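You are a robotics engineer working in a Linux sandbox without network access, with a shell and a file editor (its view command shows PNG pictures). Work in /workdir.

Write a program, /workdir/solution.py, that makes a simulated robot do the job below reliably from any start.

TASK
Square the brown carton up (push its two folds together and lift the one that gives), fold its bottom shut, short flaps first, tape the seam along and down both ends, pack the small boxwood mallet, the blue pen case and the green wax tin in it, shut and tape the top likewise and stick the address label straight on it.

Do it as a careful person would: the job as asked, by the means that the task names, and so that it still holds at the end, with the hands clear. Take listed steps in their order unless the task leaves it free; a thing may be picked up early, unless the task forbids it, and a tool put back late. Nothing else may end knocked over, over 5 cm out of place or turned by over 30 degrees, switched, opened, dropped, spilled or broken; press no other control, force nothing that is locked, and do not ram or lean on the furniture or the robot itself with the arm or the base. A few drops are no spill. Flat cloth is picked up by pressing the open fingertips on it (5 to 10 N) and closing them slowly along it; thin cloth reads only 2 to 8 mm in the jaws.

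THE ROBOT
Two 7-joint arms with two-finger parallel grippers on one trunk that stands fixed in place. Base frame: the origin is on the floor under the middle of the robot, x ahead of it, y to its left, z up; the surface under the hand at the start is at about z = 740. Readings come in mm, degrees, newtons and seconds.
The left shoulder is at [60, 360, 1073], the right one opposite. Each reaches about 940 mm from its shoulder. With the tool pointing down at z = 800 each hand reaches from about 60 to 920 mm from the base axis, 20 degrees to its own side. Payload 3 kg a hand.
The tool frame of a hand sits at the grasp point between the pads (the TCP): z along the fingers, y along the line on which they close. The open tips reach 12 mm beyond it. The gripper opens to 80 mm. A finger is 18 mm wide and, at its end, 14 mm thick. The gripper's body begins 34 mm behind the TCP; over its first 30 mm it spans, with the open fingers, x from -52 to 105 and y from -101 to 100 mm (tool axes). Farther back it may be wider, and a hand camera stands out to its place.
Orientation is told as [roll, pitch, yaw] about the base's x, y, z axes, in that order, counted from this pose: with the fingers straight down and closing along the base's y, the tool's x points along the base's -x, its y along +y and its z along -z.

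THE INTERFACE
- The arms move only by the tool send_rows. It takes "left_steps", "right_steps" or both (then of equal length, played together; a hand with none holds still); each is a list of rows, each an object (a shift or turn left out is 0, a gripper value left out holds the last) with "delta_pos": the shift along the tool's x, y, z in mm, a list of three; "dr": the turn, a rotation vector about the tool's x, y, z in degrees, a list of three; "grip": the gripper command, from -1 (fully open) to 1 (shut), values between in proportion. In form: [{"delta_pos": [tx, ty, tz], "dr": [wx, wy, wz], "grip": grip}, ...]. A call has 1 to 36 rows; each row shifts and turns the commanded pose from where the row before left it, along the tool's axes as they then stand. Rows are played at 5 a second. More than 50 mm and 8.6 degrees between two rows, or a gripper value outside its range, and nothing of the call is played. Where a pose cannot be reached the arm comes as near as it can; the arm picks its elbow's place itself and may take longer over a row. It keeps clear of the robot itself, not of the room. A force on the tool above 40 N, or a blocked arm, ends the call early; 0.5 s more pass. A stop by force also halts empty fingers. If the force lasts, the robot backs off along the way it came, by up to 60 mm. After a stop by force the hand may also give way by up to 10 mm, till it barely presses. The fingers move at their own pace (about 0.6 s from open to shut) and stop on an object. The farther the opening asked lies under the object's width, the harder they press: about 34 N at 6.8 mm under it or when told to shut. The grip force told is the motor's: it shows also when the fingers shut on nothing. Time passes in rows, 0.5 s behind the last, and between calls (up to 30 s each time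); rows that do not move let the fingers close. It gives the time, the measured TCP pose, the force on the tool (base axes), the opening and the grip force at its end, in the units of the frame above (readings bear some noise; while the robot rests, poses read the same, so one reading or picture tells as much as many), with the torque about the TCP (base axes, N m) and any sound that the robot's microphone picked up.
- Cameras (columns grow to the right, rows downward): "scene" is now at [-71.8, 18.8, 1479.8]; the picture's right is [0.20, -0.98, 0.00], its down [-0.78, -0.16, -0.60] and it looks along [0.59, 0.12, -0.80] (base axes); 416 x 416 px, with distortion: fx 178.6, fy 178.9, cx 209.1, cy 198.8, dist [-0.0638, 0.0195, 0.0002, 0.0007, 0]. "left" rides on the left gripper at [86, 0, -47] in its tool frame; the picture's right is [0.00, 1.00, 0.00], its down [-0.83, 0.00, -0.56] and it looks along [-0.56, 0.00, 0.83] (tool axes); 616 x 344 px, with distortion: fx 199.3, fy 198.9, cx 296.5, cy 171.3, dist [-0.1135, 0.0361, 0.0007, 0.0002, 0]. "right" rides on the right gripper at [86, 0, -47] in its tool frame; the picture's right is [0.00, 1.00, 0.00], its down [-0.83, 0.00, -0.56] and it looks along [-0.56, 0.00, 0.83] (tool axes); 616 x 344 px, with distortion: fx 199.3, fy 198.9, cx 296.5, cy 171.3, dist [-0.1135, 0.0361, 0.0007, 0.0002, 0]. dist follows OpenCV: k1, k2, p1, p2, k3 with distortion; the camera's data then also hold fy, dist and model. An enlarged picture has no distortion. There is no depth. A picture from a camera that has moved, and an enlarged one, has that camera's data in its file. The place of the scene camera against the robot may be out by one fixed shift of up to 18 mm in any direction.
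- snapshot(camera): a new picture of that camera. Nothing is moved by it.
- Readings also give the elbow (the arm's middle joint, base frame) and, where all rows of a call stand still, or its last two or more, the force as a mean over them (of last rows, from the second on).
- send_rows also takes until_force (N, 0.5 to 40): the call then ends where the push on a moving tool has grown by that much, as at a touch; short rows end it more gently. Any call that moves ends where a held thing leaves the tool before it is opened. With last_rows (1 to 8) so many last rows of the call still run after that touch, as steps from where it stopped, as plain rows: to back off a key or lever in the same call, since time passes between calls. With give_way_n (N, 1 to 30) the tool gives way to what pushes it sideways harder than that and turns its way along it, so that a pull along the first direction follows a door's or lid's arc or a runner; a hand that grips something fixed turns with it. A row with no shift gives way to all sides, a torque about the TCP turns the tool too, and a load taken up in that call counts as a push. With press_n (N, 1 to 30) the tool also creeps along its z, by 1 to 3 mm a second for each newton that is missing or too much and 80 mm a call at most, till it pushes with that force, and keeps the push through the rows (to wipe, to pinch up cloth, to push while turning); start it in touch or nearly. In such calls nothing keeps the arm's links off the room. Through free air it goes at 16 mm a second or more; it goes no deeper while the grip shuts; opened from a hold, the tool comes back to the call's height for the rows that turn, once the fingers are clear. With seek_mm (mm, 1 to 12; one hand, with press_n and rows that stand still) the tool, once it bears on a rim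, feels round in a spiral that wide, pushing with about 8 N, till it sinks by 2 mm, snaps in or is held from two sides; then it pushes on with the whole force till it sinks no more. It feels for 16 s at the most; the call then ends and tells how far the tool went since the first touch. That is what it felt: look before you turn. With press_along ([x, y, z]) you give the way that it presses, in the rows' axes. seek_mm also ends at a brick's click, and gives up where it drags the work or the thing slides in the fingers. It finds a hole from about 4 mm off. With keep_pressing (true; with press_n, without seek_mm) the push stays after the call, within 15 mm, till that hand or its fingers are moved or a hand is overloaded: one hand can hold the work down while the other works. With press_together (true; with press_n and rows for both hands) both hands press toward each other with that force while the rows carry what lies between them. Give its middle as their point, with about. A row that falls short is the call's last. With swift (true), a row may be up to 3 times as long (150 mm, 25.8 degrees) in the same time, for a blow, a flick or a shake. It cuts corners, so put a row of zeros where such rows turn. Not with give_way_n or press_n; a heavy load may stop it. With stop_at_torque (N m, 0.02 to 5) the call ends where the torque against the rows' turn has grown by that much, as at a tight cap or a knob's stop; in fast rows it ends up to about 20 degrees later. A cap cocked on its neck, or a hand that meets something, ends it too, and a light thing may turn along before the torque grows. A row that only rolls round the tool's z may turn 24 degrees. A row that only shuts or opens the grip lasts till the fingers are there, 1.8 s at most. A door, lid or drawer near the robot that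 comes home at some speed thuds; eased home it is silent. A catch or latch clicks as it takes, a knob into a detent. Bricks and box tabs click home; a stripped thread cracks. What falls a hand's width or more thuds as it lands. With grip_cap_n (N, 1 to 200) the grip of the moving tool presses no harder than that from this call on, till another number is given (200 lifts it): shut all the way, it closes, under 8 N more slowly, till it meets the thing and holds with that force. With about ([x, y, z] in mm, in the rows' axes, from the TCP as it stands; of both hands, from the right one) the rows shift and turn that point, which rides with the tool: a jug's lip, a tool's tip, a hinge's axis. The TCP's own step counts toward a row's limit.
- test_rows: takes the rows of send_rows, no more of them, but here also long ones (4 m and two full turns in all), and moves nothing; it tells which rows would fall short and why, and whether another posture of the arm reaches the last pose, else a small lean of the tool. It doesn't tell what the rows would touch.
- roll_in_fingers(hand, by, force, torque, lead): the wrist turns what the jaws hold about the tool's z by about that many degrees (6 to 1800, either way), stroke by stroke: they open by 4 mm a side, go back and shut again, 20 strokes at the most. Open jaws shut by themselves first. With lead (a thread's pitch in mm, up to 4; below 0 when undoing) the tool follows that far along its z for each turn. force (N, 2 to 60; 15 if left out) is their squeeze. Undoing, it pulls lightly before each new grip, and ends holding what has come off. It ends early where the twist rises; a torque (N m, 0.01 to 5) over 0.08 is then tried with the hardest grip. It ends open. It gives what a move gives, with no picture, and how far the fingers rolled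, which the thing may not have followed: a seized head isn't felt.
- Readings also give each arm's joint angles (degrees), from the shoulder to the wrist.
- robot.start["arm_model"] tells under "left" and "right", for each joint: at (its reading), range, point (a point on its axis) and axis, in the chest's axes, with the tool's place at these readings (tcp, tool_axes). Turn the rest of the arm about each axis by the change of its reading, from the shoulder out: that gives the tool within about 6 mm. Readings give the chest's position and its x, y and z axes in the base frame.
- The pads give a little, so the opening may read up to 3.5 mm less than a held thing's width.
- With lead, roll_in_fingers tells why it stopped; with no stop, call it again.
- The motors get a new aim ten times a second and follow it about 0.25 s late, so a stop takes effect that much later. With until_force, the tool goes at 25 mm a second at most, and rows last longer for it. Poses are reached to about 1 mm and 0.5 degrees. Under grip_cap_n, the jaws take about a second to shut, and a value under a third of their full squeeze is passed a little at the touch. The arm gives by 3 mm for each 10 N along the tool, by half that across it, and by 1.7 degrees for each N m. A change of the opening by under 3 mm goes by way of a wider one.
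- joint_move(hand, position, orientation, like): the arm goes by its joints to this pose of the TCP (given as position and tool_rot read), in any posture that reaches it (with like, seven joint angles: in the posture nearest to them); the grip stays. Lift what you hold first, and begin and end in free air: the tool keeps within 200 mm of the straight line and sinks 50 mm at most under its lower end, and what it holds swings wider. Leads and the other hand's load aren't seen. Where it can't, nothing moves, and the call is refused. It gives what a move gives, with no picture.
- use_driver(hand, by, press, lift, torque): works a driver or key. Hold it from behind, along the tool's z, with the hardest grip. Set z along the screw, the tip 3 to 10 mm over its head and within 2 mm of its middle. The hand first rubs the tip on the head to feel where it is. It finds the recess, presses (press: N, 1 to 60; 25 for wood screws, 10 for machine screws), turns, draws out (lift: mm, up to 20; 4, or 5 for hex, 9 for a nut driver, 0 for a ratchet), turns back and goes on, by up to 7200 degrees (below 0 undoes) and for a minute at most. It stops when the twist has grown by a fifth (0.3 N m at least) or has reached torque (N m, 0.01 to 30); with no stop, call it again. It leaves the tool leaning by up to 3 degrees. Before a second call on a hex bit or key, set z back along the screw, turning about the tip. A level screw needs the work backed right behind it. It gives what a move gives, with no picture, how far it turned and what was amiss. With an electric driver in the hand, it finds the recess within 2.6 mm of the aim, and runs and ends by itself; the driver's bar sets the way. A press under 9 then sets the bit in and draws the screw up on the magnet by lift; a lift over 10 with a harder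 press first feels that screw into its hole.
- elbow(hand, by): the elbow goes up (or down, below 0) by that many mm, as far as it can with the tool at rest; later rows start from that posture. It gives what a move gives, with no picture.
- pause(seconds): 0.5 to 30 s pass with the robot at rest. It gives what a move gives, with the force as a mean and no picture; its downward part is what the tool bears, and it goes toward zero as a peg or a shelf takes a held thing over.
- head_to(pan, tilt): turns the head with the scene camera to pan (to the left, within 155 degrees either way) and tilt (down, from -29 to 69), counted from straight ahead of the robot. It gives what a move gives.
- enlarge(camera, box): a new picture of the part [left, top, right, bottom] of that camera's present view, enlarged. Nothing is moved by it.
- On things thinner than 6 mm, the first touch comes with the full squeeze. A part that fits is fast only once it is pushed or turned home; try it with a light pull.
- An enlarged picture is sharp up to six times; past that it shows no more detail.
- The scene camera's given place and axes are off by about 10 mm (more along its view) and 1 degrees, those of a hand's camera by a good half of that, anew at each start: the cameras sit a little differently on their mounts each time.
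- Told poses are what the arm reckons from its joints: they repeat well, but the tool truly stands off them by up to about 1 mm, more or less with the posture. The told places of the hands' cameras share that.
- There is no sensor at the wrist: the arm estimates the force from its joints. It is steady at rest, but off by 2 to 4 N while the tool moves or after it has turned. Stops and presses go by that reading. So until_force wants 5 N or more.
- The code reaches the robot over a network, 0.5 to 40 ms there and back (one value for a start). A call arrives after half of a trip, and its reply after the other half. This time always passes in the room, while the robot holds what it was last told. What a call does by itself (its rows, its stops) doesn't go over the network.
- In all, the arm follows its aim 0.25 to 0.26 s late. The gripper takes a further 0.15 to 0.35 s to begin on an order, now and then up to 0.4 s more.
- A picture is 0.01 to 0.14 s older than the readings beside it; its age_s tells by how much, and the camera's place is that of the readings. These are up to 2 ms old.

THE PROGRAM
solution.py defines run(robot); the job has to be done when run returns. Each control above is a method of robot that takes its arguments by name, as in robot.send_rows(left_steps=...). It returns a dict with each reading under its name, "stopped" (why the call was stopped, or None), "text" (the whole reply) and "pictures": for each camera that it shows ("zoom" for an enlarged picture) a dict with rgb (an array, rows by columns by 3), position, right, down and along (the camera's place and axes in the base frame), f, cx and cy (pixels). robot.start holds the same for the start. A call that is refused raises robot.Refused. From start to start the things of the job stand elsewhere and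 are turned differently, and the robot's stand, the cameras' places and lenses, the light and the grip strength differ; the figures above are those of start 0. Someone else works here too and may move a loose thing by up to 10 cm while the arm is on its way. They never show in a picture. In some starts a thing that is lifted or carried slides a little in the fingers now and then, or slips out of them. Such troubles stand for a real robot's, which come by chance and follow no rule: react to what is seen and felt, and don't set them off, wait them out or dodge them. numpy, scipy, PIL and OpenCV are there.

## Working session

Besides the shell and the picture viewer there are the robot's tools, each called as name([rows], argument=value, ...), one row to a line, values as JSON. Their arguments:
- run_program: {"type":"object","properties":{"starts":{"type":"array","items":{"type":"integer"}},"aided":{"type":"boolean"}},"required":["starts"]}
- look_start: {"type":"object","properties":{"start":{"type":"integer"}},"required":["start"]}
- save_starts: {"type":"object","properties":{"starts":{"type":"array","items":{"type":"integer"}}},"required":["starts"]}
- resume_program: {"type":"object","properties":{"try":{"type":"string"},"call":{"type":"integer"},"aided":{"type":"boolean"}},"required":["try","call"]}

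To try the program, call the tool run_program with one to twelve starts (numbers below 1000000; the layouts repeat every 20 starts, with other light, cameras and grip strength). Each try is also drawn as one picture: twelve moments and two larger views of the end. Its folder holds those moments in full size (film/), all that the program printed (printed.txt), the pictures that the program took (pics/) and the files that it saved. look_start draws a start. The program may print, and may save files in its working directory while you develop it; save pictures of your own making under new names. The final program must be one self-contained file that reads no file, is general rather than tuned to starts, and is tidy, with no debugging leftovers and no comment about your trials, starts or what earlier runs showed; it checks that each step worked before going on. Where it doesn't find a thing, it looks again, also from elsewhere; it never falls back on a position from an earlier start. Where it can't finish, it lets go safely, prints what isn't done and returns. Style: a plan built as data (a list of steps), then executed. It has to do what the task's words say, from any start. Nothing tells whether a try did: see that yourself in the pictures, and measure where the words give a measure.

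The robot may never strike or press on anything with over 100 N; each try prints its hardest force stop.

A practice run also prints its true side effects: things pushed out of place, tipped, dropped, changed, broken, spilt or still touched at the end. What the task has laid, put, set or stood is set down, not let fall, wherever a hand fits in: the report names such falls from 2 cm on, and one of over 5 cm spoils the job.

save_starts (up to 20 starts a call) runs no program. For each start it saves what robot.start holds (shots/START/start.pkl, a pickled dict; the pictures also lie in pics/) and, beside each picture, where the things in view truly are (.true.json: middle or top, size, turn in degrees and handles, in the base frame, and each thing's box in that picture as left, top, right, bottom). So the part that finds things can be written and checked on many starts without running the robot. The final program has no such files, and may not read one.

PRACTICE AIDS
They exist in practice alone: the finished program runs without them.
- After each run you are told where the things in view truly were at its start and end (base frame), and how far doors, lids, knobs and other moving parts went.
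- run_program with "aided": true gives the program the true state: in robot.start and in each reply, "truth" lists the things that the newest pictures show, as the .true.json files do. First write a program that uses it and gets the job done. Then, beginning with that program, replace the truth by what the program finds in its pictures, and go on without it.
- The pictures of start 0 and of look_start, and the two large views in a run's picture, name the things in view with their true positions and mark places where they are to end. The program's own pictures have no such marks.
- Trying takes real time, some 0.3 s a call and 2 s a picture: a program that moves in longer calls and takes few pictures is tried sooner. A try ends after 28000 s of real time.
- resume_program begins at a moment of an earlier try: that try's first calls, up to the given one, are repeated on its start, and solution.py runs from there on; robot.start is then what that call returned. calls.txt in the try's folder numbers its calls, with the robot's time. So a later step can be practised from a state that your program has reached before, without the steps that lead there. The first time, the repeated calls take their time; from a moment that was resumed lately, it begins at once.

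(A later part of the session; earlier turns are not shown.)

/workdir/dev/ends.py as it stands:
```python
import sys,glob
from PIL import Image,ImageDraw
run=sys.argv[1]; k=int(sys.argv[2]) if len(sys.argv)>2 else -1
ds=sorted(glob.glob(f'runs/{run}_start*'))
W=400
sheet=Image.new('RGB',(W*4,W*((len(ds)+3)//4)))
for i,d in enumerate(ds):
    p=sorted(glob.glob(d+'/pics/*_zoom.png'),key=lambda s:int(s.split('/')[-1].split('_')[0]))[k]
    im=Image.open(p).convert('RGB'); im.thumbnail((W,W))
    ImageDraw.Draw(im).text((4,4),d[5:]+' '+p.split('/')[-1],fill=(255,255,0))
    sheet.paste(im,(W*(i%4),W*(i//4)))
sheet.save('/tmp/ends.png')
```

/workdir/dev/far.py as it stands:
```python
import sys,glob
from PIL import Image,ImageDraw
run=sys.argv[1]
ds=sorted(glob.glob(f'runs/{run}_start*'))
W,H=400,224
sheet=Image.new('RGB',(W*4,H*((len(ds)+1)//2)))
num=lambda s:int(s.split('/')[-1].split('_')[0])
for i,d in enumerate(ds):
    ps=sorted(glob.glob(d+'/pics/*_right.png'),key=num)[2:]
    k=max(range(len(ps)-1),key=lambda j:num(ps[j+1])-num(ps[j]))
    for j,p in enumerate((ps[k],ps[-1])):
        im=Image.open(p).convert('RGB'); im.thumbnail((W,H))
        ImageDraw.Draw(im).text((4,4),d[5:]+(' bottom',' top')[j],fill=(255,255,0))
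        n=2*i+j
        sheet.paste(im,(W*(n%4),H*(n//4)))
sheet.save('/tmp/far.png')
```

View /tmp/ends.png

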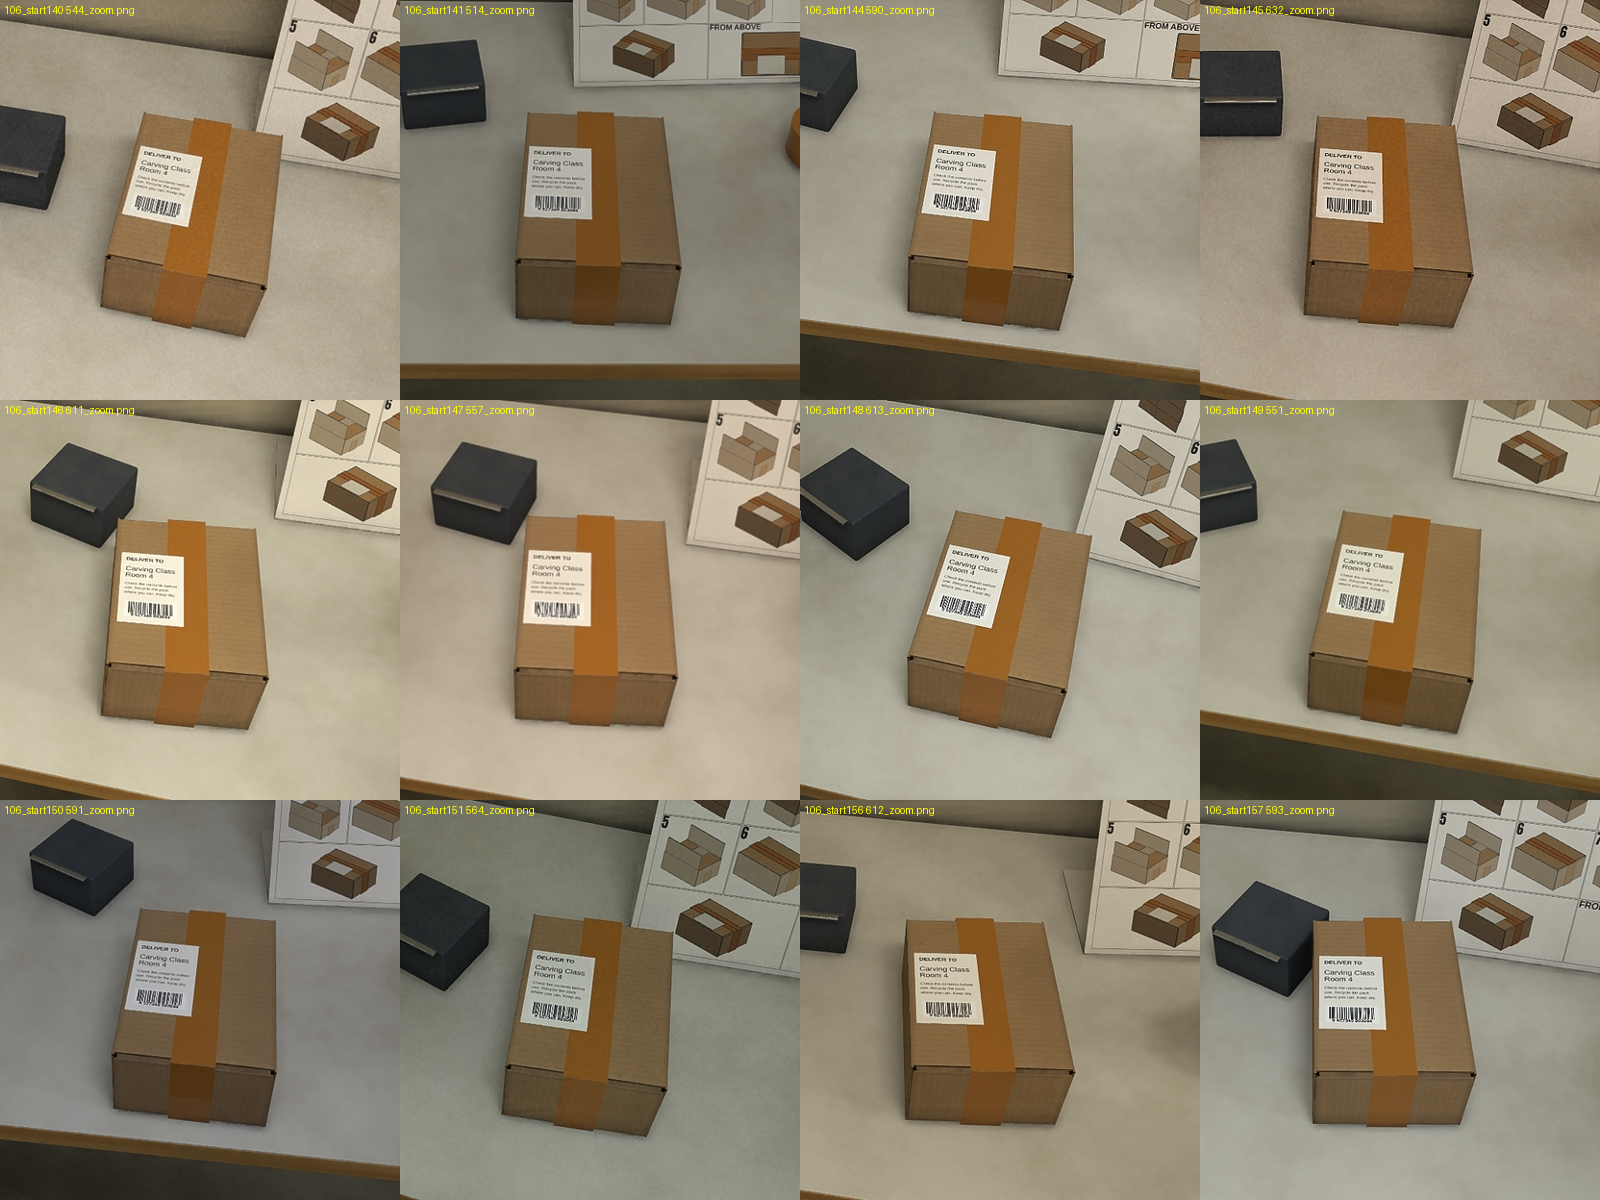

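View /tmp/far.png

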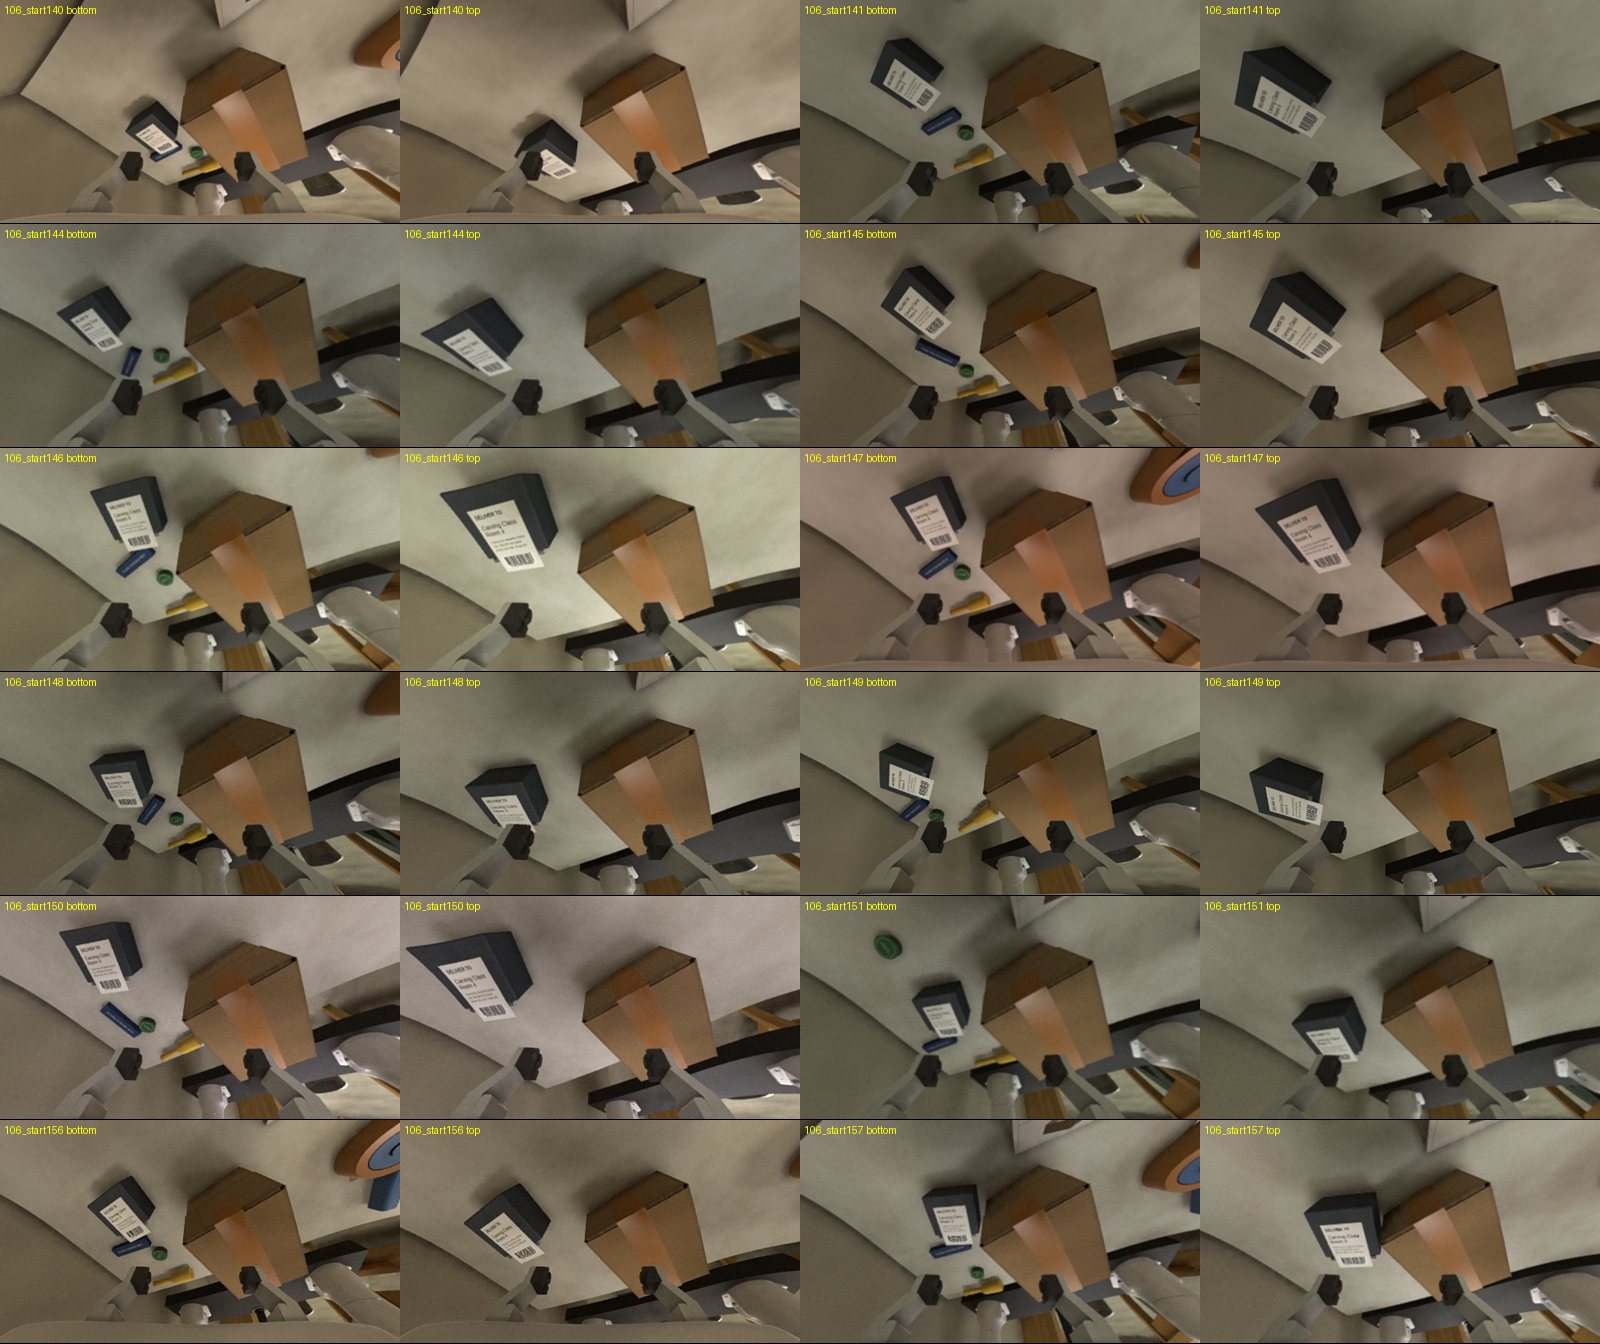

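run_program(starts=[142,143,152,153,154,155,158,159])

```text
start 142: the program ran to its end; ended at 1061 s after 561 calls; force stops 0; side effects: none; picture: runs/107_start142/film.png
truly, at the start (base frame, mm): brown carton middle [374.0, 97.0, 742.0], turned -85.0 degrees; small boxwood mallet middle [290.0, 345.0, 765.0], turned -11.0 degrees; brown carton inside top [329.0, 93.0, 828.0], turned -85.0 degrees; blue pen case middle [497.0, 493.0, 752.0], turned -22.0 degrees; green wax tin middle [430.0, 314.0, 752.0], turned -117.0 degrees; address label middle [549.0, 287.0, 815.0], turned -105.0 degrees; brown carton left wall middle [371.0, 132.0, 749.0], turned to 2.0 degrees (shut 90.0, open 0.0); brown carton left top flap middle [460.0, 139.0, 749.0], turned to 0.0 degrees (shut 90.0, open 0.0); brown carton front top flap middle [467.0, 104.0, 742.0], turned to 0.0 degrees (shut 90.0, open 0.0); brown carton back wall middle [387.0, -73.0, 752.0], turned to 178.0 degrees (shut 90.0, open 0.0); brown carton left bottom flap middle [281.0, 124.0, 749.0], turned to 0.0 degrees (shut 90.0, open 0.0); brown carton front bottom flap middle [280.0, 89.0, 742.0], turned to 0.0 degrees (shut 90.0, open 0.0); brown carton back top flap middle [481.0, -65.0, 752.0], turned to 0.0 degrees (shut 90.0, open 0.0); brown carton back bottom flap middle [294.0, -80.0, 752.0], turned to 0.0 degrees (shut 90.0, open 0.0); label feeder middle [574.0, 280.0, 777.0], turned -105.0 degrees
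truly, at the end (base frame, mm): brown carton middle [500.0, 113.0, 792.0], turned 0.0 degrees; small boxwood mallet middle [488.0, 72.0, 779.0], turned -89.0 degrees; brown carton inside top [499.0, 27.0, 748.0], turned 0.0 degrees; blue pen case middle [515.0, 35.0, 755.0], turned -91.0 degrees; green wax tin middle [513.0, 13.0, 779.0], turned 169.0 degrees; address label middle [498.0, 70.0, 845.0], turned -92.0 degrees; blue tape gun middle [452.0, -310.0, 769.0], turned 15.0 degrees; label feeder middle [574.0, 280.0, 777.0], turned -105.0 degrees; brown carton front top flap middle [500.0, 70.0, 843.0], turned to 90.1 degrees (shut 90.0, open 0.0); brown carton left top flap middle [421.0, 27.0, 839.0], turned to 89.9 degrees (shut 90.0, open 0.0); brown carton back top flap middle [499.0, -17.0, 843.0], turned to 89.7 degrees (shut 90.0, open 0.0); brown carton back wall middle [499.0, -60.0, 792.0], turned to 90.1 degrees (shut 90.0, open 0.0)
truly, parts that move: brown carton left wall turns from 90 (shut) to 0 (open) degrees: 2 at the start, 2 to 135 on the way, 89.9 at the end; brown carton left top flap turns from 90 (shut) to 0 (open) degrees: 0 at the start, 0 to 108 on the way, 89.9 at the end; brown carton front top flap turns from 90 (shut) to 0 (open) degrees: 0 at the start, -55 to 90.3 on the way, 90.1 at the end; brown carton back wall turns from 90 (shut) to 0 (open) degrees: 178 at the start, 45 to 178 on the way, 90.1 at the end; brown carton left bottom flap turns from 90 (shut) to 0 (open) degrees: 0 at the start, 0 to 106.8 on the way, 89.7 at the end; brown carton front bottom flap turns from 90 (shut) to 0 (open) degrees: 0 at the start, -49.6 to 90.3 on the way, 90 at the end; brown carton back top flap turns from 90 (shut) to 0 (open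) degrees: 0 at the start, -50.1 to 90.3 on the way, 89.7 at the end; brown carton back bottom flap turns from 90 (shut) to 0 (open) degrees: 0 at the start, -49.4 to 90.3 on the way, 90 at the end
Trouble in 'make room': stopped in row 7 (left hand): the held thing left the tool; the commanded pose is now the measured one

start 143: the program ran to its end; ended at 1091 s after 544 calls; force stops 0; side effects: none; picture: runs/107_start143/film.png
truly, at the start (base frame, mm): brown carton middle [399.0, 3.0, 742.0], turned -65.0 degrees; small boxwood mallet middle [374.0, 316.0, 765.0], turned 25.0 degrees; brown carton inside top [359.0, -15.0, 828.0], turned -65.0 degrees; blue pen case middle [525.0, 265.0, 752.0], turned 113.0 degrees; green wax tin middle [652.0, 94.0, 752.0], turned -110.0 degrees; address label middle [645.0, 288.0, 815.0], turned -107.0 degrees; brown carton back top flap middle [555.0, -112.0, 752.0], turned to 0.0 degrees (shut 90.0, open 0.0); leaflet middle [865.0, -251.0, 873.0], turned -88.0 degrees; label feeder middle [670.0, 280.0, 777.0], turned -107.0 degrees; brown carton left top flap middle [466.0, 73.0, 749.0], turned to 0.0 degrees (shut 90.0, open 0.0); brown carton back wall middle [470.0, -151.0, 752.0], turned to 178.0 degrees (shut 90.0, open 0.0); blue tape gun middle [554.0, -400.0, 769.0], turned 20.0 degrees; brown carton left wall middle [385.0, 35.0, 749.0], turned to 2.0 degrees (shut 90.0, open 0.0); brown carton front top flap middle [484.0, 42.0, 742.0], turned to 0.0 degrees (shut 90.0, open 0.0); brown carton back bottom flap middle [384.0, -190.0, 752.0], turned to 0.0 degrees (shut 90.0, open 0.0); brown carton left bottom flap middle [303.0, -2.0, 749.0], turned to 0.0 degrees (shut 90.0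, open 0.0)
truly, at the end (base frame, mm): brown carton middle [553.0, 50.0, 792.0], turned -3.0 degrees; small boxwood mallet middle [536.0, 9.0, 779.0], turned -94.0 degrees; brown carton inside top [548.0, -37.0, 748.0], turned -3.0 degrees; blue pen case middle [562.0, -28.0, 755.0], turned -92.0 degrees; green wax tin middle [560.0, -62.0, 779.0], turned -121.0 degrees; address label middle [548.0, 5.0, 845.0], turned -93.0 degrees; blue tape gun middle [555.0, -400.0, 769.0], turned 20.0 degrees; brown carton back top flap middle [545.0, -80.0, 843.0], turned to 90.0 degrees (shut 90.0, open 0.0); brown carton back wall middle [543.0, -123.0, 792.0], turned to 90.1 degrees (shut 90.0, open 0.0); brown carton left top flap middle [469.0, -32.0, 839.0], turned to 89.9 degrees (shut 90.0, open 0.0); label feeder middle [670.0, 280.0, 777.0], turned -107.0 degrees
truly, parts that move: brown carton back top flap turns from 90 (shut) to 0 (open) degrees: 0 at the start, -50 to 90.3 on the way, 90 at the end; brown carton left top flap turns from 90 (shut) to 0 (open) degrees: 0 at the start, -1.3 to 108.1 on the way, 89.9 at the end; brown carton back wall turns from 90 (shut) to 0 (open) degrees: 178 at the start, 45 to 178 on the way, 90.1 at the end; brown carton left wall turns from 90 (shut) to 0 (open) degrees: 2 at the start, 2 to 135 on the way, 89.9 at the end; brown carton front top flap turns from 90 (shut) to 0 (open) degrees: 0 at the start, -53.6 to 90.3 on the way, 90.2 at the end; brown carton back bottom flap turns from 90 (shut) to 0 (open) degrees: 0 at the start, -50.4 to 90.3 on the way, 90 at the end; brown carton left bottom flap turns from 90 (shut) to 0 (open) degrees: 0 at the start, 0 to 107.9 on the way, 89.7 at the end; brown carton front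 bottom flap turns from 90 (shut) to 0 (open) degrees: 0 at the start, -49.6 to 90.3 on the way, 90 at the end

start 152: the program ran to its end; ended at 1060 s after 555 calls; force stops 0; side effects: none; picture: runs/107_start152/film.png
truly, at the start (base frame, mm): small boxwood mallet middle [377.0, 236.0, 765.0], turned -4.0 degrees; brown carton inside top [569.0, 72.0, 828.0], turned -119.0 degrees; blue pen case middle [574.0, 365.0, 752.0], turned -95.0 degrees; green wax tin middle [485.0, 268.0, 752.0], turned -110.0 degrees; address label middle [683.0, 290.0, 815.0], turned -112.0 degrees; brown carton back wall middle [527.0, -99.0, 752.0], turned to 178.0 degrees (shut 90.0, open 0.0); brown carton back bottom flap middle [445.0, -54.0, 752.0], turned to 0.0 degrees (shut 90.0, open 0.0); brown carton front bottom flap middle [526.0, 96.0, 742.0], turned to 0.0 degrees (shut 90.0, open 0.0); brown carton left wall middle [625.0, 81.0, 749.0], turned to 2.0 degrees (shut 90.0, open 0.0); brown carton left bottom flap middle [546.0, 124.0, 749.0], turned to 0.0 degrees (shut 90.0, open 0.0); brown carton right bottom flap middle [431.0, -86.0, 745.0], turned to -0.0 degrees (shut 90.0, open 0.0); label feeder middle [707.0, 280.0, 777.0], turned -112.0 degrees; brown carton back top flap middle [609.0, -143.0, 752.0], turned to 0.0 degrees (shut 90.0, open 0.0); brown carton front top flap middle [691.0, 6.0, 742.0], turned to 0.0 degrees (shut 90.0, open 0.0); brown carton left top flap middle [704.0, 38.0, 749.0], turned to 0.0 degrees (shut 90.0, open 0.0)
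truly, at the end (base frame, mm): brown carton middle [552.0, 92.0, 792.0], turned 0.0 degrees; small boxwood mallet middle [540.0, 50.0, 778.0], turned -91.0 degrees; brown carton inside top [552.0, 6.0, 748.0], turned 0.0 degrees; blue pen case middle [568.0, 13.0, 755.0], turned -90.0 degrees; green wax tin middle [568.0, -8.0, 779.0], turned 159.0 degrees; address label middle [553.0, 49.0, 845.0], turned -90.0 degrees; blue tape gun middle [504.0, -367.0, 769.0], turned 1.0 degrees; brown carton front top flap middle [552.0, 49.0, 843.0], turned to 90.1 degrees (shut 90.0, open 0.0); brown carton back top flap middle [552.0, -38.0, 843.0], turned to 89.7 degrees (shut 90.0, open 0.0); brown carton back wall middle [552.0, -81.0, 792.0], turned to 90.2 degrees (shut 90.0, open 0.0); brown carton left top flap middle [473.0, 6.0, 839.0], turned to 89.8 degrees (shut 90.0, open 0.0)
truly, parts that move: brown carton back wall turns from 90 (shut) to 0 (open) degrees: 178 at the start, 45 to 178 on the way, 90.2 at the end; brown carton back bottom flap turns from 90 (shut) to 0 (open) degrees: 0 at the start, -50 to 90.3 on the way, 90 at the end; brown carton front bottom flap turns from 90 (shut) to 0 (open) degrees: 0 at the start, -49.2 to 90.3 on the way, 90 at the end; brown carton left wall turns from 90 (shut) to 0 (open) degrees: 2 at the start, 2 to 135 on the way, 89.8 at the end; brown carton left bottom flap turns from 90 (shut) to 0 (open) degrees: 0 at the start, 0 to 106.1 on the way, 89.7 at the end; brown carton right bottom flap turns from 90 (shut) to 0 (open) degrees: -0 at the start, -0 to 107.4 on the way, 89.7 at the end; brown carton back top flap turns from 90 (shut) to 0 (open) degrees: 0 at the start, -49.5 to 90.3 on the way, 89.7 at the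 end; brown carton front top flap turns from 90 (shut) to 0 (open) degrees: 0 at the start, -54.1 to 90.3 on the way, 90.1 at the end

start 153: the program ran to its end; ended at 1062 s after 550 calls; force stops 0; side effects: none; picture: runs/107_start153/film.png
truly, at the start (base frame, mm): brown carton middle [410.0, -5.0, 742.0], turned -90.0 degrees; small boxwood mallet middle [299.0, 252.0, 765.0], turned 0.0 degrees; brown carton inside top [365.0, -5.0, 828.0], turned -90.0 degrees; blue pen case middle [440.0, 347.0, 752.0], turned 158.0 degrees; green wax tin middle [459.0, 177.0, 752.0], turned 18.0 degrees; address label middle [570.0, 235.0, 815.0], turned -90.0 degrees; brown carton left top flap middle [500.0, 30.0, 749.0], turned to 0.0 degrees (shut 90.0, open 0.0); brown carton front top flap middle [504.0, -5.0, 742.0], turned to 0.0 degrees (shut 90.0, open 0.0); brown carton back top flap middle [504.0, -175.0, 752.0], turned to 0.0 degrees (shut 90.0, open 0.0); brown carton left wall middle [410.0, 30.0, 749.0], turned to 2.0 degrees (shut 90.0, open 0.0); brown carton back wall middle [410.0, -175.0, 752.0], turned to 178.0 degrees (shut 90.0, open 0.0); label feeder middle [596.0, 235.0, 777.0], turned -90.0 degrees; brown carton left bottom flap middle [320.0, 30.0, 749.0], turned to 0.0 degrees (shut 90.0, open 0.0); brown carton front bottom flap middle [316.0, -5.0, 742.0], turned to 0.0 degrees (shut 90.0, open 0.0); leaflet middle [809.0, -290.0, 873.0], turned -90.0 degrees; brown carton back bottom flap middle [316.0, -175.0, 752.0], turned to 0.0 degrees (shut 90.0, open 0.0)
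truly, at the end (base frame, mm): brown carton middle [529.0, 74.0, 792.0], turned 0.0 degrees; small boxwood mallet middle [515.0, 30.0, 778.0], turned -91.0 degrees; brown carton inside top [529.0, -13.0, 748.0], turned 0.0 degrees; blue pen case middle [544.0, -7.0, 755.0], turned 90.0 degrees; green wax tin middle [543.0, -26.0, 779.0], turned -12.0 degrees; address label middle [529.0, 31.0, 845.0], turned -90.0 degrees; blue tape gun middle [409.0, -417.0, 769.0], turned 16.0 degrees; label feeder middle [596.0, 235.0, 777.0], turned -90.0 degrees; brown carton back top flap middle [529.0, -57.0, 843.0], turned to 89.7 degrees (shut 90.0, open 0.0); brown carton back wall middle [529.0, -100.0, 792.0], turned to 90.0 degrees (shut 90.0, open 0.0); brown carton front top flap middle [529.0, 30.0, 843.0], turned to 90.2 degrees (shut 90.0, open 0.0); brown carton left top flap middle [450.0, -13.0, 839.0], turned to 89.9 degrees (shut 90.0, open 0.0)
truly, parts that move: brown carton left top flap turns from 90 (shut) to 0 (open) degrees: 0 at the start, 0 to 108 on the way, 89.9 at the end; brown carton front top flap turns from 90 (shut) to 0 (open) degrees: 0 at the start, -53.3 to 90.3 on the way, 90.2 at the end; brown carton back top flap turns from 90 (shut) to 0 (open) degrees: 0 at the start, -50.4 to 90.3 on the way, 89.7 at the end; brown carton left wall turns from 90 (shut) to 0 (open) degrees: 2 at the start, 2 to 135 on the way, 90 at the end; brown carton back wall turns from 90 (shut) to 0 (open) degrees: 178 at the start, 45 to 178 on the way, 90 at the end; brown carton left bottom flap turns from 90 (shut) to 0 (open) degrees: 0 at the start, 0 to 106.6 on the way, 89.7 at the end; brown carton front bottom flap turns from 90 (shut) to 0 (open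) degrees: 0 at the start, -50.4 to 90.3 on the way, 90 at the end; brown carton back bottom flap turns from 90 (shut) to 0 (open) degrees: 0 at the start, -49.5 to 90.3 on the way, 90 at the end
Trouble in 'pack the pen case': stopped in row 6 (left hand): the force on the tool changed by as much as was asked; the commanded pose now lies on the row's line, as far along as the tool got

start 154: the program ran to its end; ended at 1042 s after 545 calls; force stops 0; side effects: none; picture: runs/107_start154/film.png
truly, at the start (base frame, mm): small boxwood mallet middle [499.0, 253.0, 765.0], turned 0.0 degrees; brown carton inside top [565.0, -5.0, 828.0], turned -90.0 degrees; blue pen case middle [633.0, 305.0, 752.0], turned -24.0 degrees; green wax tin middle [627.0, 183.0, 752.0], turned -28.0 degrees; address label middle [770.0, 235.0, 815.0], turned -90.0 degrees; brown carton back bottom flap middle [516.0, -175.0, 752.0], turned to 0.0 degrees (shut 90.0, open 0.0); brown carton front bottom flap middle [516.0, -5.0, 742.0], turned to 0.0 degrees (shut 90.0, open 0.0); brown carton left bottom flap middle [520.0, 30.0, 749.0], turned to 0.0 degrees (shut 90.0, open 0.0); brown carton back wall middle [610.0, -175.0, 752.0], turned to 178.0 degrees (shut 90.0, open 0.0); brown carton left wall middle [610.0, 30.0, 749.0], turned to 2.0 degrees (shut 90.0, open 0.0); brown carton back top flap middle [704.0, -175.0, 752.0], turned to 0.0 degrees (shut 90.0, open 0.0); brown carton front top flap middle [704.0, -5.0, 742.0], turned to 0.0 degrees (shut 90.0, open 0.0); brown carton left top flap middle [700.0, 30.0, 749.0], turned to 0.0 degrees (shut 90.0, open 0.0); label feeder middle [796.0, 235.0, 777.0], turned -90.0 degrees; blue tape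 gun middle [619.0, -416.0, 769.0], turned 10.0 degrees
truly, at the end (base frame, mm): brown carton middle [570.0, 86.0, 792.0], turned -1.0 degrees; small boxwood mallet middle [557.0, 44.0, 778.0], turned -91.0 degrees; brown carton inside top [569.0, 0.0, 748.0], turned -1.0 degrees; blue pen case middle [585.0, 7.0, 755.0], turned -91.0 degrees; green wax tin middle [585.0, -14.0, 779.0], turned -119.0 degrees; address label middle [566.0, 41.0, 845.0], turned -91.0 degrees; blue tape gun middle [623.0, -414.0, 769.0], turned 15.0 degrees; brown carton back top flap middle [568.0, -44.0, 843.0], turned to 89.9 degrees (shut 90.0, open 0.0); brown carton front top flap middle [569.0, 43.0, 843.0], turned to 90.2 degrees (shut 90.0, open 0.0); brown carton back wall middle [567.0, -87.0, 792.0], turned to 90.0 degrees (shut 90.0, open 0.0)
truly, parts that move: brown carton back bottom flap turns from 90 (shut) to 0 (open) degrees: 0 at the start, -49.6 to 90.3 on the way, 90 at the end; brown carton front bottom flap turns from 90 (shut) to 0 (open) degrees: 0 at the start, -50.4 to 90.3 on the way, 90 at the end; brown carton left bottom flap turns from 90 (shut) to 0 (open) degrees: 0 at the start, 0 to 109.2 on the way, 89.7 at the end; brown carton back wall turns from 90 (shut) to 0 (open) degrees: 178 at the start, 45 to 178 on the way, 90 at the end; brown carton left wall turns from 90 (shut) to 0 (open) degrees: 2 at the start, 2 to 135 on the way, 90 at the end; brown carton back top flap turns from 90 (shut) to 0 (open) degrees: 0 at the start, -50.3 to 90.3 on the way, 89.9 at the end; brown carton front top flap turns from 90 (shut) to 0 (open) degrees: 0 at the start, -56 to 90.3 on the way, 90.2 at the end; brown carton left top flap turns from 90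 (shut) to 0 (open) degrees: 0 at the start, 0 to 107.3 on the way, 89.9 at the end

start 155: the program ran to its end; ended at 1041 s after 547 calls; force stops 0; side effects: none; picture: runs/107_start155/film.png
truly, at the start (base frame, mm): brown carton middle [455.0, 51.0, 742.0], turned -98.0 degrees; small boxwood mallet middle [314.0, 295.0, 765.0], turned -3.0 degrees; brown carton inside top [411.0, 58.0, 828.0], turned -98.0 degrees; blue pen case middle [496.0, 273.0, 752.0], turned -108.0 degrees; green wax tin middle [397.0, 250.0, 752.0], turned -85.0 degrees; address label middle [590.0, 333.0, 815.0], turned -86.0 degrees; brown carton left wall middle [460.0, 86.0, 749.0], turned to 2.0 degrees (shut 90.0, open 0.0); brown carton left top flap middle [549.0, 73.0, 749.0], turned to 0.0 degrees (shut 90.0, open 0.0); brown carton front top flap middle [548.0, 38.0, 742.0], turned to 0.0 degrees (shut 90.0, open 0.0); brown carton left bottom flap middle [371.0, 99.0, 749.0], turned to 0.0 degrees (shut 90.0, open 0.0); brown carton back wall middle [430.0, -117.0, 752.0], turned to 178.0 degrees (shut 90.0, open 0.0); brown carton front bottom flap middle [362.0, 65.0, 742.0], turned to 0.0 degrees (shut 90.0, open 0.0); label feeder middle [616.0, 334.0, 777.0], turned -86.0 degrees; brown carton back top flap middle [523.0, -130.0, 752.0], turned to 0.0 degrees (shut 90.0, open 0.0); brown carton back bottom flap middle [337.0, -103.0, 752.0], turned to 0.0 degrees (shut 90.0, open 0.0)
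truly, at the end (base frame, mm): brown carton middle [501.0, 145.0, 792.0], turned 0.0 degrees; small boxwood mallet middle [490.0, 102.0, 779.0], turned -91.0 degrees; brown carton inside top [502.0, 58.0, 748.0], turned 0.0 degrees; blue pen case middle [517.0, 66.0, 755.0], turned -90.0 degrees; green wax tin middle [517.0, 47.0, 779.0], turned -174.0 degrees; address label middle [500.0, 102.0, 845.0], turned -90.0 degrees; blue tape gun middle [424.0, -393.0, 769.0], turned -8.0 degrees; brown carton front top flap middle [501.0, 102.0, 843.0], turned to 90.2 degrees (shut 90.0, open 0.0); label feeder middle [616.0, 334.0, 777.0], turned -86.0 degrees; brown carton left top flap middle [423.0, 58.0, 839.0], turned to 89.9 degrees (shut 90.0, open 0.0); leaflet middle [736.0, -277.0, 873.0], turned -90.0 degrees; brown carton right top flap middle [580.0, 58.0, 839.0], turned to 89.9 degrees (shut 90.0, open 0.0); brown carton left wall middle [380.0, 58.0, 792.0], turned to 90.0 degrees (shut 90.0, open 0.0); brown carton back top flap middle [501.0, 14.0, 843.0], turned to 89.7 degrees (shut 90.0, open 0.0)
truly, parts that move: brown carton left wall turns from 90 (shut) to 0 (open) degrees: 2 at the start, 2 to 135 on the way, 90 at the end; brown carton left top flap turns from 90 (shut) to 0 (open) degrees: 0 at the start, 0 to 108.1 on the way, 89.9 at the end; brown carton front top flap turns from 90 (shut) to 0 (open) degrees: 0 at the start, -54.1 to 90.3 on the way, 90.2 at the end; brown carton left bottom flap turns from 90 (shut) to 0 (open) degrees: 0 at the start, 0 to 106.7 on the way, 89.7 at the end; brown carton back wall turns from 90 (shut) to 0 (open) degrees: 178 at the start, 45 to 178 on the way, 90 at the end; brown carton front bottom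 flap turns from 90 (shut) to 0 (open) degrees: 0 at the start, -49.9 to 90.3 on the way, 90 at the end; brown carton back top flap turns from 90 (shut) to 0 (open) degrees: 0 at the start, -50 to 90.3 on the way, 89.7 at the end; brown carton back bottom flap turns from 90 (shut) to 0 (open) degrees: 0 at the start, -49.6 to 90.3 on the way, 90 at the end

start 158: the program ran to its end; ended at 977 s after 512 calls; force stops 0; side effects: none; picture: runs/107_start158/film.png
truly, at the start (base frame, mm): brown carton middle [395.0, 67.0, 742.0], turned -69.0 degrees; small boxwood mallet middle [358.0, 316.0, 765.0], turned -1.0 degrees; brown carton inside top [354.0, 51.0, 828.0], turned -69.0 degrees; blue pen case middle [516.0, 366.0, 752.0], turned 171.0 degrees; green wax tin middle [466.0, 282.0, 752.0], turned 22.0 degrees; address label middle [656.0, 322.0, 815.0], turned -95.0 degrees; brown carton back top flap middle [544.0, -57.0, 752.0], turned to 0.0 degrees (shut 90.0, open 0.0); leaflet middle [846.0, -181.0, 873.0], turned -91.0 degrees; brown carton back wall middle [457.0, -91.0, 752.0], turned to 178.0 degrees (shut 90.0, open 0.0); brown carton front top flap middle [483.0, 101.0, 742.0], turned to 0.0 degrees (shut 90.0, open 0.0); brown carton left top flap middle [467.0, 132.0, 749.0], turned to 0.0 degrees (shut 90.0, open 0.0); blue tape gun middle [564.0, -318.0, 769.0], turned 12.0 degrees; brown carton left wall middle [383.0, 100.0, 749.0], turned to 2.0 degrees (shut 90.0, open 0.0); brown carton back bottom flap middle [369.0, -125.0, 752.0], turned to 0.0 degrees (shut 90.0, open 0.0); label feeder middle [682.0, 320.0, 777.0], turned -95.0 degrees
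truly, at the end (base frame, mm): brown carton middle [541.0, 102.0, 792.0], turned -1.0 degrees; small boxwood mallet middle [528.0, 63.0, 778.0], turned -96.0 degrees; brown carton inside top [540.0, 15.0, 748.0], turned -1.0 degrees; blue pen case middle [555.0, 20.0, 755.0], turned 88.0 degrees; green wax tin middle [554.0, 0.0, 779.0], turned -69.0 degrees; address label middle [539.0, 57.0, 845.0], turned -91.0 degrees; blue tape gun middle [560.0, -326.0, 769.0], turned 6.0 degrees; brown carton front top flap middle [541.0, 59.0, 843.0], turned to 90.2 degrees (shut 90.0, open 0.0); label feeder middle [682.0, 320.0, 777.0], turned -95.0 degrees; brown carton left top flap middle [461.0, 17.0, 839.0], turned to 90.0 degrees (shut 90.0, open 0.0); brown carton back top flap middle [539.0, -28.0, 843.0], turned to 89.7 degrees (shut 90.0, open 0.0); brown carton back wall middle [538.0, -72.0, 792.0], turned to 90.2 degrees (shut 90.0, open 0.0)
truly, parts that move: brown carton back top flap turns from 90 (shut) to 0 (open) degrees: 0 at the start, -49.9 to 90.3 on the way, 89.7 at the end; brown carton back wall turns from 90 (shut) to 0 (open) degrees: 178 at the start, 45 to 178 on the way, 90.2 at the end; brown carton front top flap turns from 90 (shut) to 0 (open) degrees: 0 at the start, -55.9 to 90.3 on the way, 90.2 at the end; brown carton left top flap turns from 90 (shut) to 0 (open) degrees: 0 at the start, 0 to 107.3 on the way, 90 at the end; brown carton left wall turns from 90 (shut) to 0 (open) degrees: 2 at the start, 2 to 135 on the way, 89.8 at the end; brown carton back bottom flap turns from 90 (shut) to 0 (open) degrees: 0 at the start, -49.9 to 90.3 on the way, 90 at the end; brown carton front bottom flap turns from 90 (shut) to 0 (open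) degrees: 0 at the start, -49.6 to 90.3 on the way, 90 at the end; brown carton left bottom flap turns from 90 (shut) to 0 (open) degrees: 0 at the start, 0 to 106 on the way, 89.7 at the end

start 159: the program ran to its end; ended at 930 s after 466 calls; force stops 0; side effects: none; picture: runs/107_start159/film.png
truly, at the start (base frame, mm): brown carton middle [520.0, 6.0, 742.0], turned -72.0 degrees; small boxwood mallet middle [388.0, 268.0, 765.0], turned 6.0 degrees; brown carton inside top [478.0, -8.0, 828.0], turned -72.0 degrees; blue pen case middle [602.0, 282.0, 752.0], turned -88.0 degrees; green wax tin middle [509.0, 263.0, 752.0], turned 42.0 degrees; address label middle [696.0, 108.0, 815.0], turned -89.0 degrees; brown carton back wall middle [574.0, -155.0, 752.0], turned to 178.0 degrees (shut 90.0, open 0.0); brown carton back bottom flap middle [484.0, -184.0, 752.0], turned to 0.0 degrees (shut 90.0, open 0.0); brown carton back top flap middle [663.0, -125.0, 752.0], turned to 0.0 degrees (shut 90.0, open 0.0); brown carton front bottom flap middle [431.0, -23.0, 742.0], turned to 0.0 degrees (shut 90.0, open 0.0); brown carton left wall middle [509.0, 40.0, 749.0], turned to 2.0 degrees (shut 90.0, open 0.0); brown carton left bottom flap middle [424.0, 12.0, 749.0], turned to 0.0 degrees (shut 90.0, open 0.0); brown carton front top flap middle [609.0, 36.0, 742.0], turned to 0.0 degrees (shut 90.0, open 0.0); brown carton left top flap middle [595.0, 68.0, 749.0], turned to 0.0 degrees (shut 90.0, open 0.0); blue tape gun middle [554.0, -412.0, 769.0], turned 12.0 degrees; leaflet middle [857.0, -204.0, 873.0], turned -93.0 degrees
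truly, at the end (base frame, mm): brown carton middle [559.0, 11.0, 792.0], turned 7.0 degrees; small boxwood mallet middle [552.0, -33.0, 778.0], turned -85.0 degrees; brown carton inside top [570.0, -75.0, 748.0], turned 7.0 degrees; blue pen case middle [584.0, -66.0, 755.0], turned -84.0 degrees; green wax tin middle [586.0, -88.0, 779.0], turned 98.0 degrees; address label middle [564.0, -32.0, 845.0], turned -84.0 degrees; blue tape gun middle [553.0, -415.0, 769.0], turned 12.0 degrees; brown carton back top flap middle [575.0, -119.0, 843.0], turned to 89.9 degrees (shut 90.0, open 0.0); brown carton left top flap middle [492.0, -85.0, 839.0], turned to 89.9 degrees (shut 90.0, open 0.0); brown carton back wall middle [580.0, -161.0, 792.0], turned to 90.0 degrees (shut 90.0, open 0.0); brown carton left wall middle [449.0, -90.0, 792.0], turned to 90.0 degrees (shut 90.0, open 0.0); brown carton front top flap middle [564.0, -32.0, 843.0], turned to 90.2 degrees (shut 90.0, open 0.0)
truly, parts that move: brown carton back wall turns from 90 (shut) to 0 (open) degrees: 178 at the start, 45 to 178 on the way, 90 at the end; brown carton back bottom flap turns from 90 (shut) to 0 (open) degrees: 0 at the start, -49.4 to 90.3 on the way, 90 at the end; brown carton back top flap turns from 90 (shut) to 0 (open) degrees: 0 at the start, -49.9 to 90.3 on the way, 89.9 at the end; brown carton front bottom flap turns from 90 (shut) to 0 (open) degrees: 0 at the start, -50.3 to 90.3 on the way, 90 at the end; brown carton left wall turns from 90 (shut) to 0 (open) degrees: 2 at the start, 2 to 135 on the way, 90 at the end; brown carton left bottom flap turns from 90 (shut) to 0 (open) degrees: 0 at the start, 0 to 106.3 on the way, 89.7 at the end; brown carton front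 top flap turns from 90 (shut) to 0 (open) degrees: 0 at the start, -54.9 to 90.3 on the way, 90.2 at the end; brown carton left top flap turns from 90 (shut) to 0 (open) degrees: 0 at the start, 0 to 107.2 on the way, 89.9 at the end
```

```bash
cd /workdir; md5sum solution.py dev/clean_13.py; python3 dev/ends.py 107; python3 dev/far.py 107; ls -la /tmp/ends.png /tmp/far.png; wc -l solution.py
```

```text
fcbbcdd1a40189d718200ec6b6b24ff7  solution.py
fcbbcdd1a40189d718200ec6b6b24ff7  dev/clean_13.py
-rw-r--r-- 1 agent agent 1641356 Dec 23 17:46 /tmp/ends.png
-rw-r--r-- 1 agent agent 1851062 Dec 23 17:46 /tmp/far.png
2112 solution.py
```

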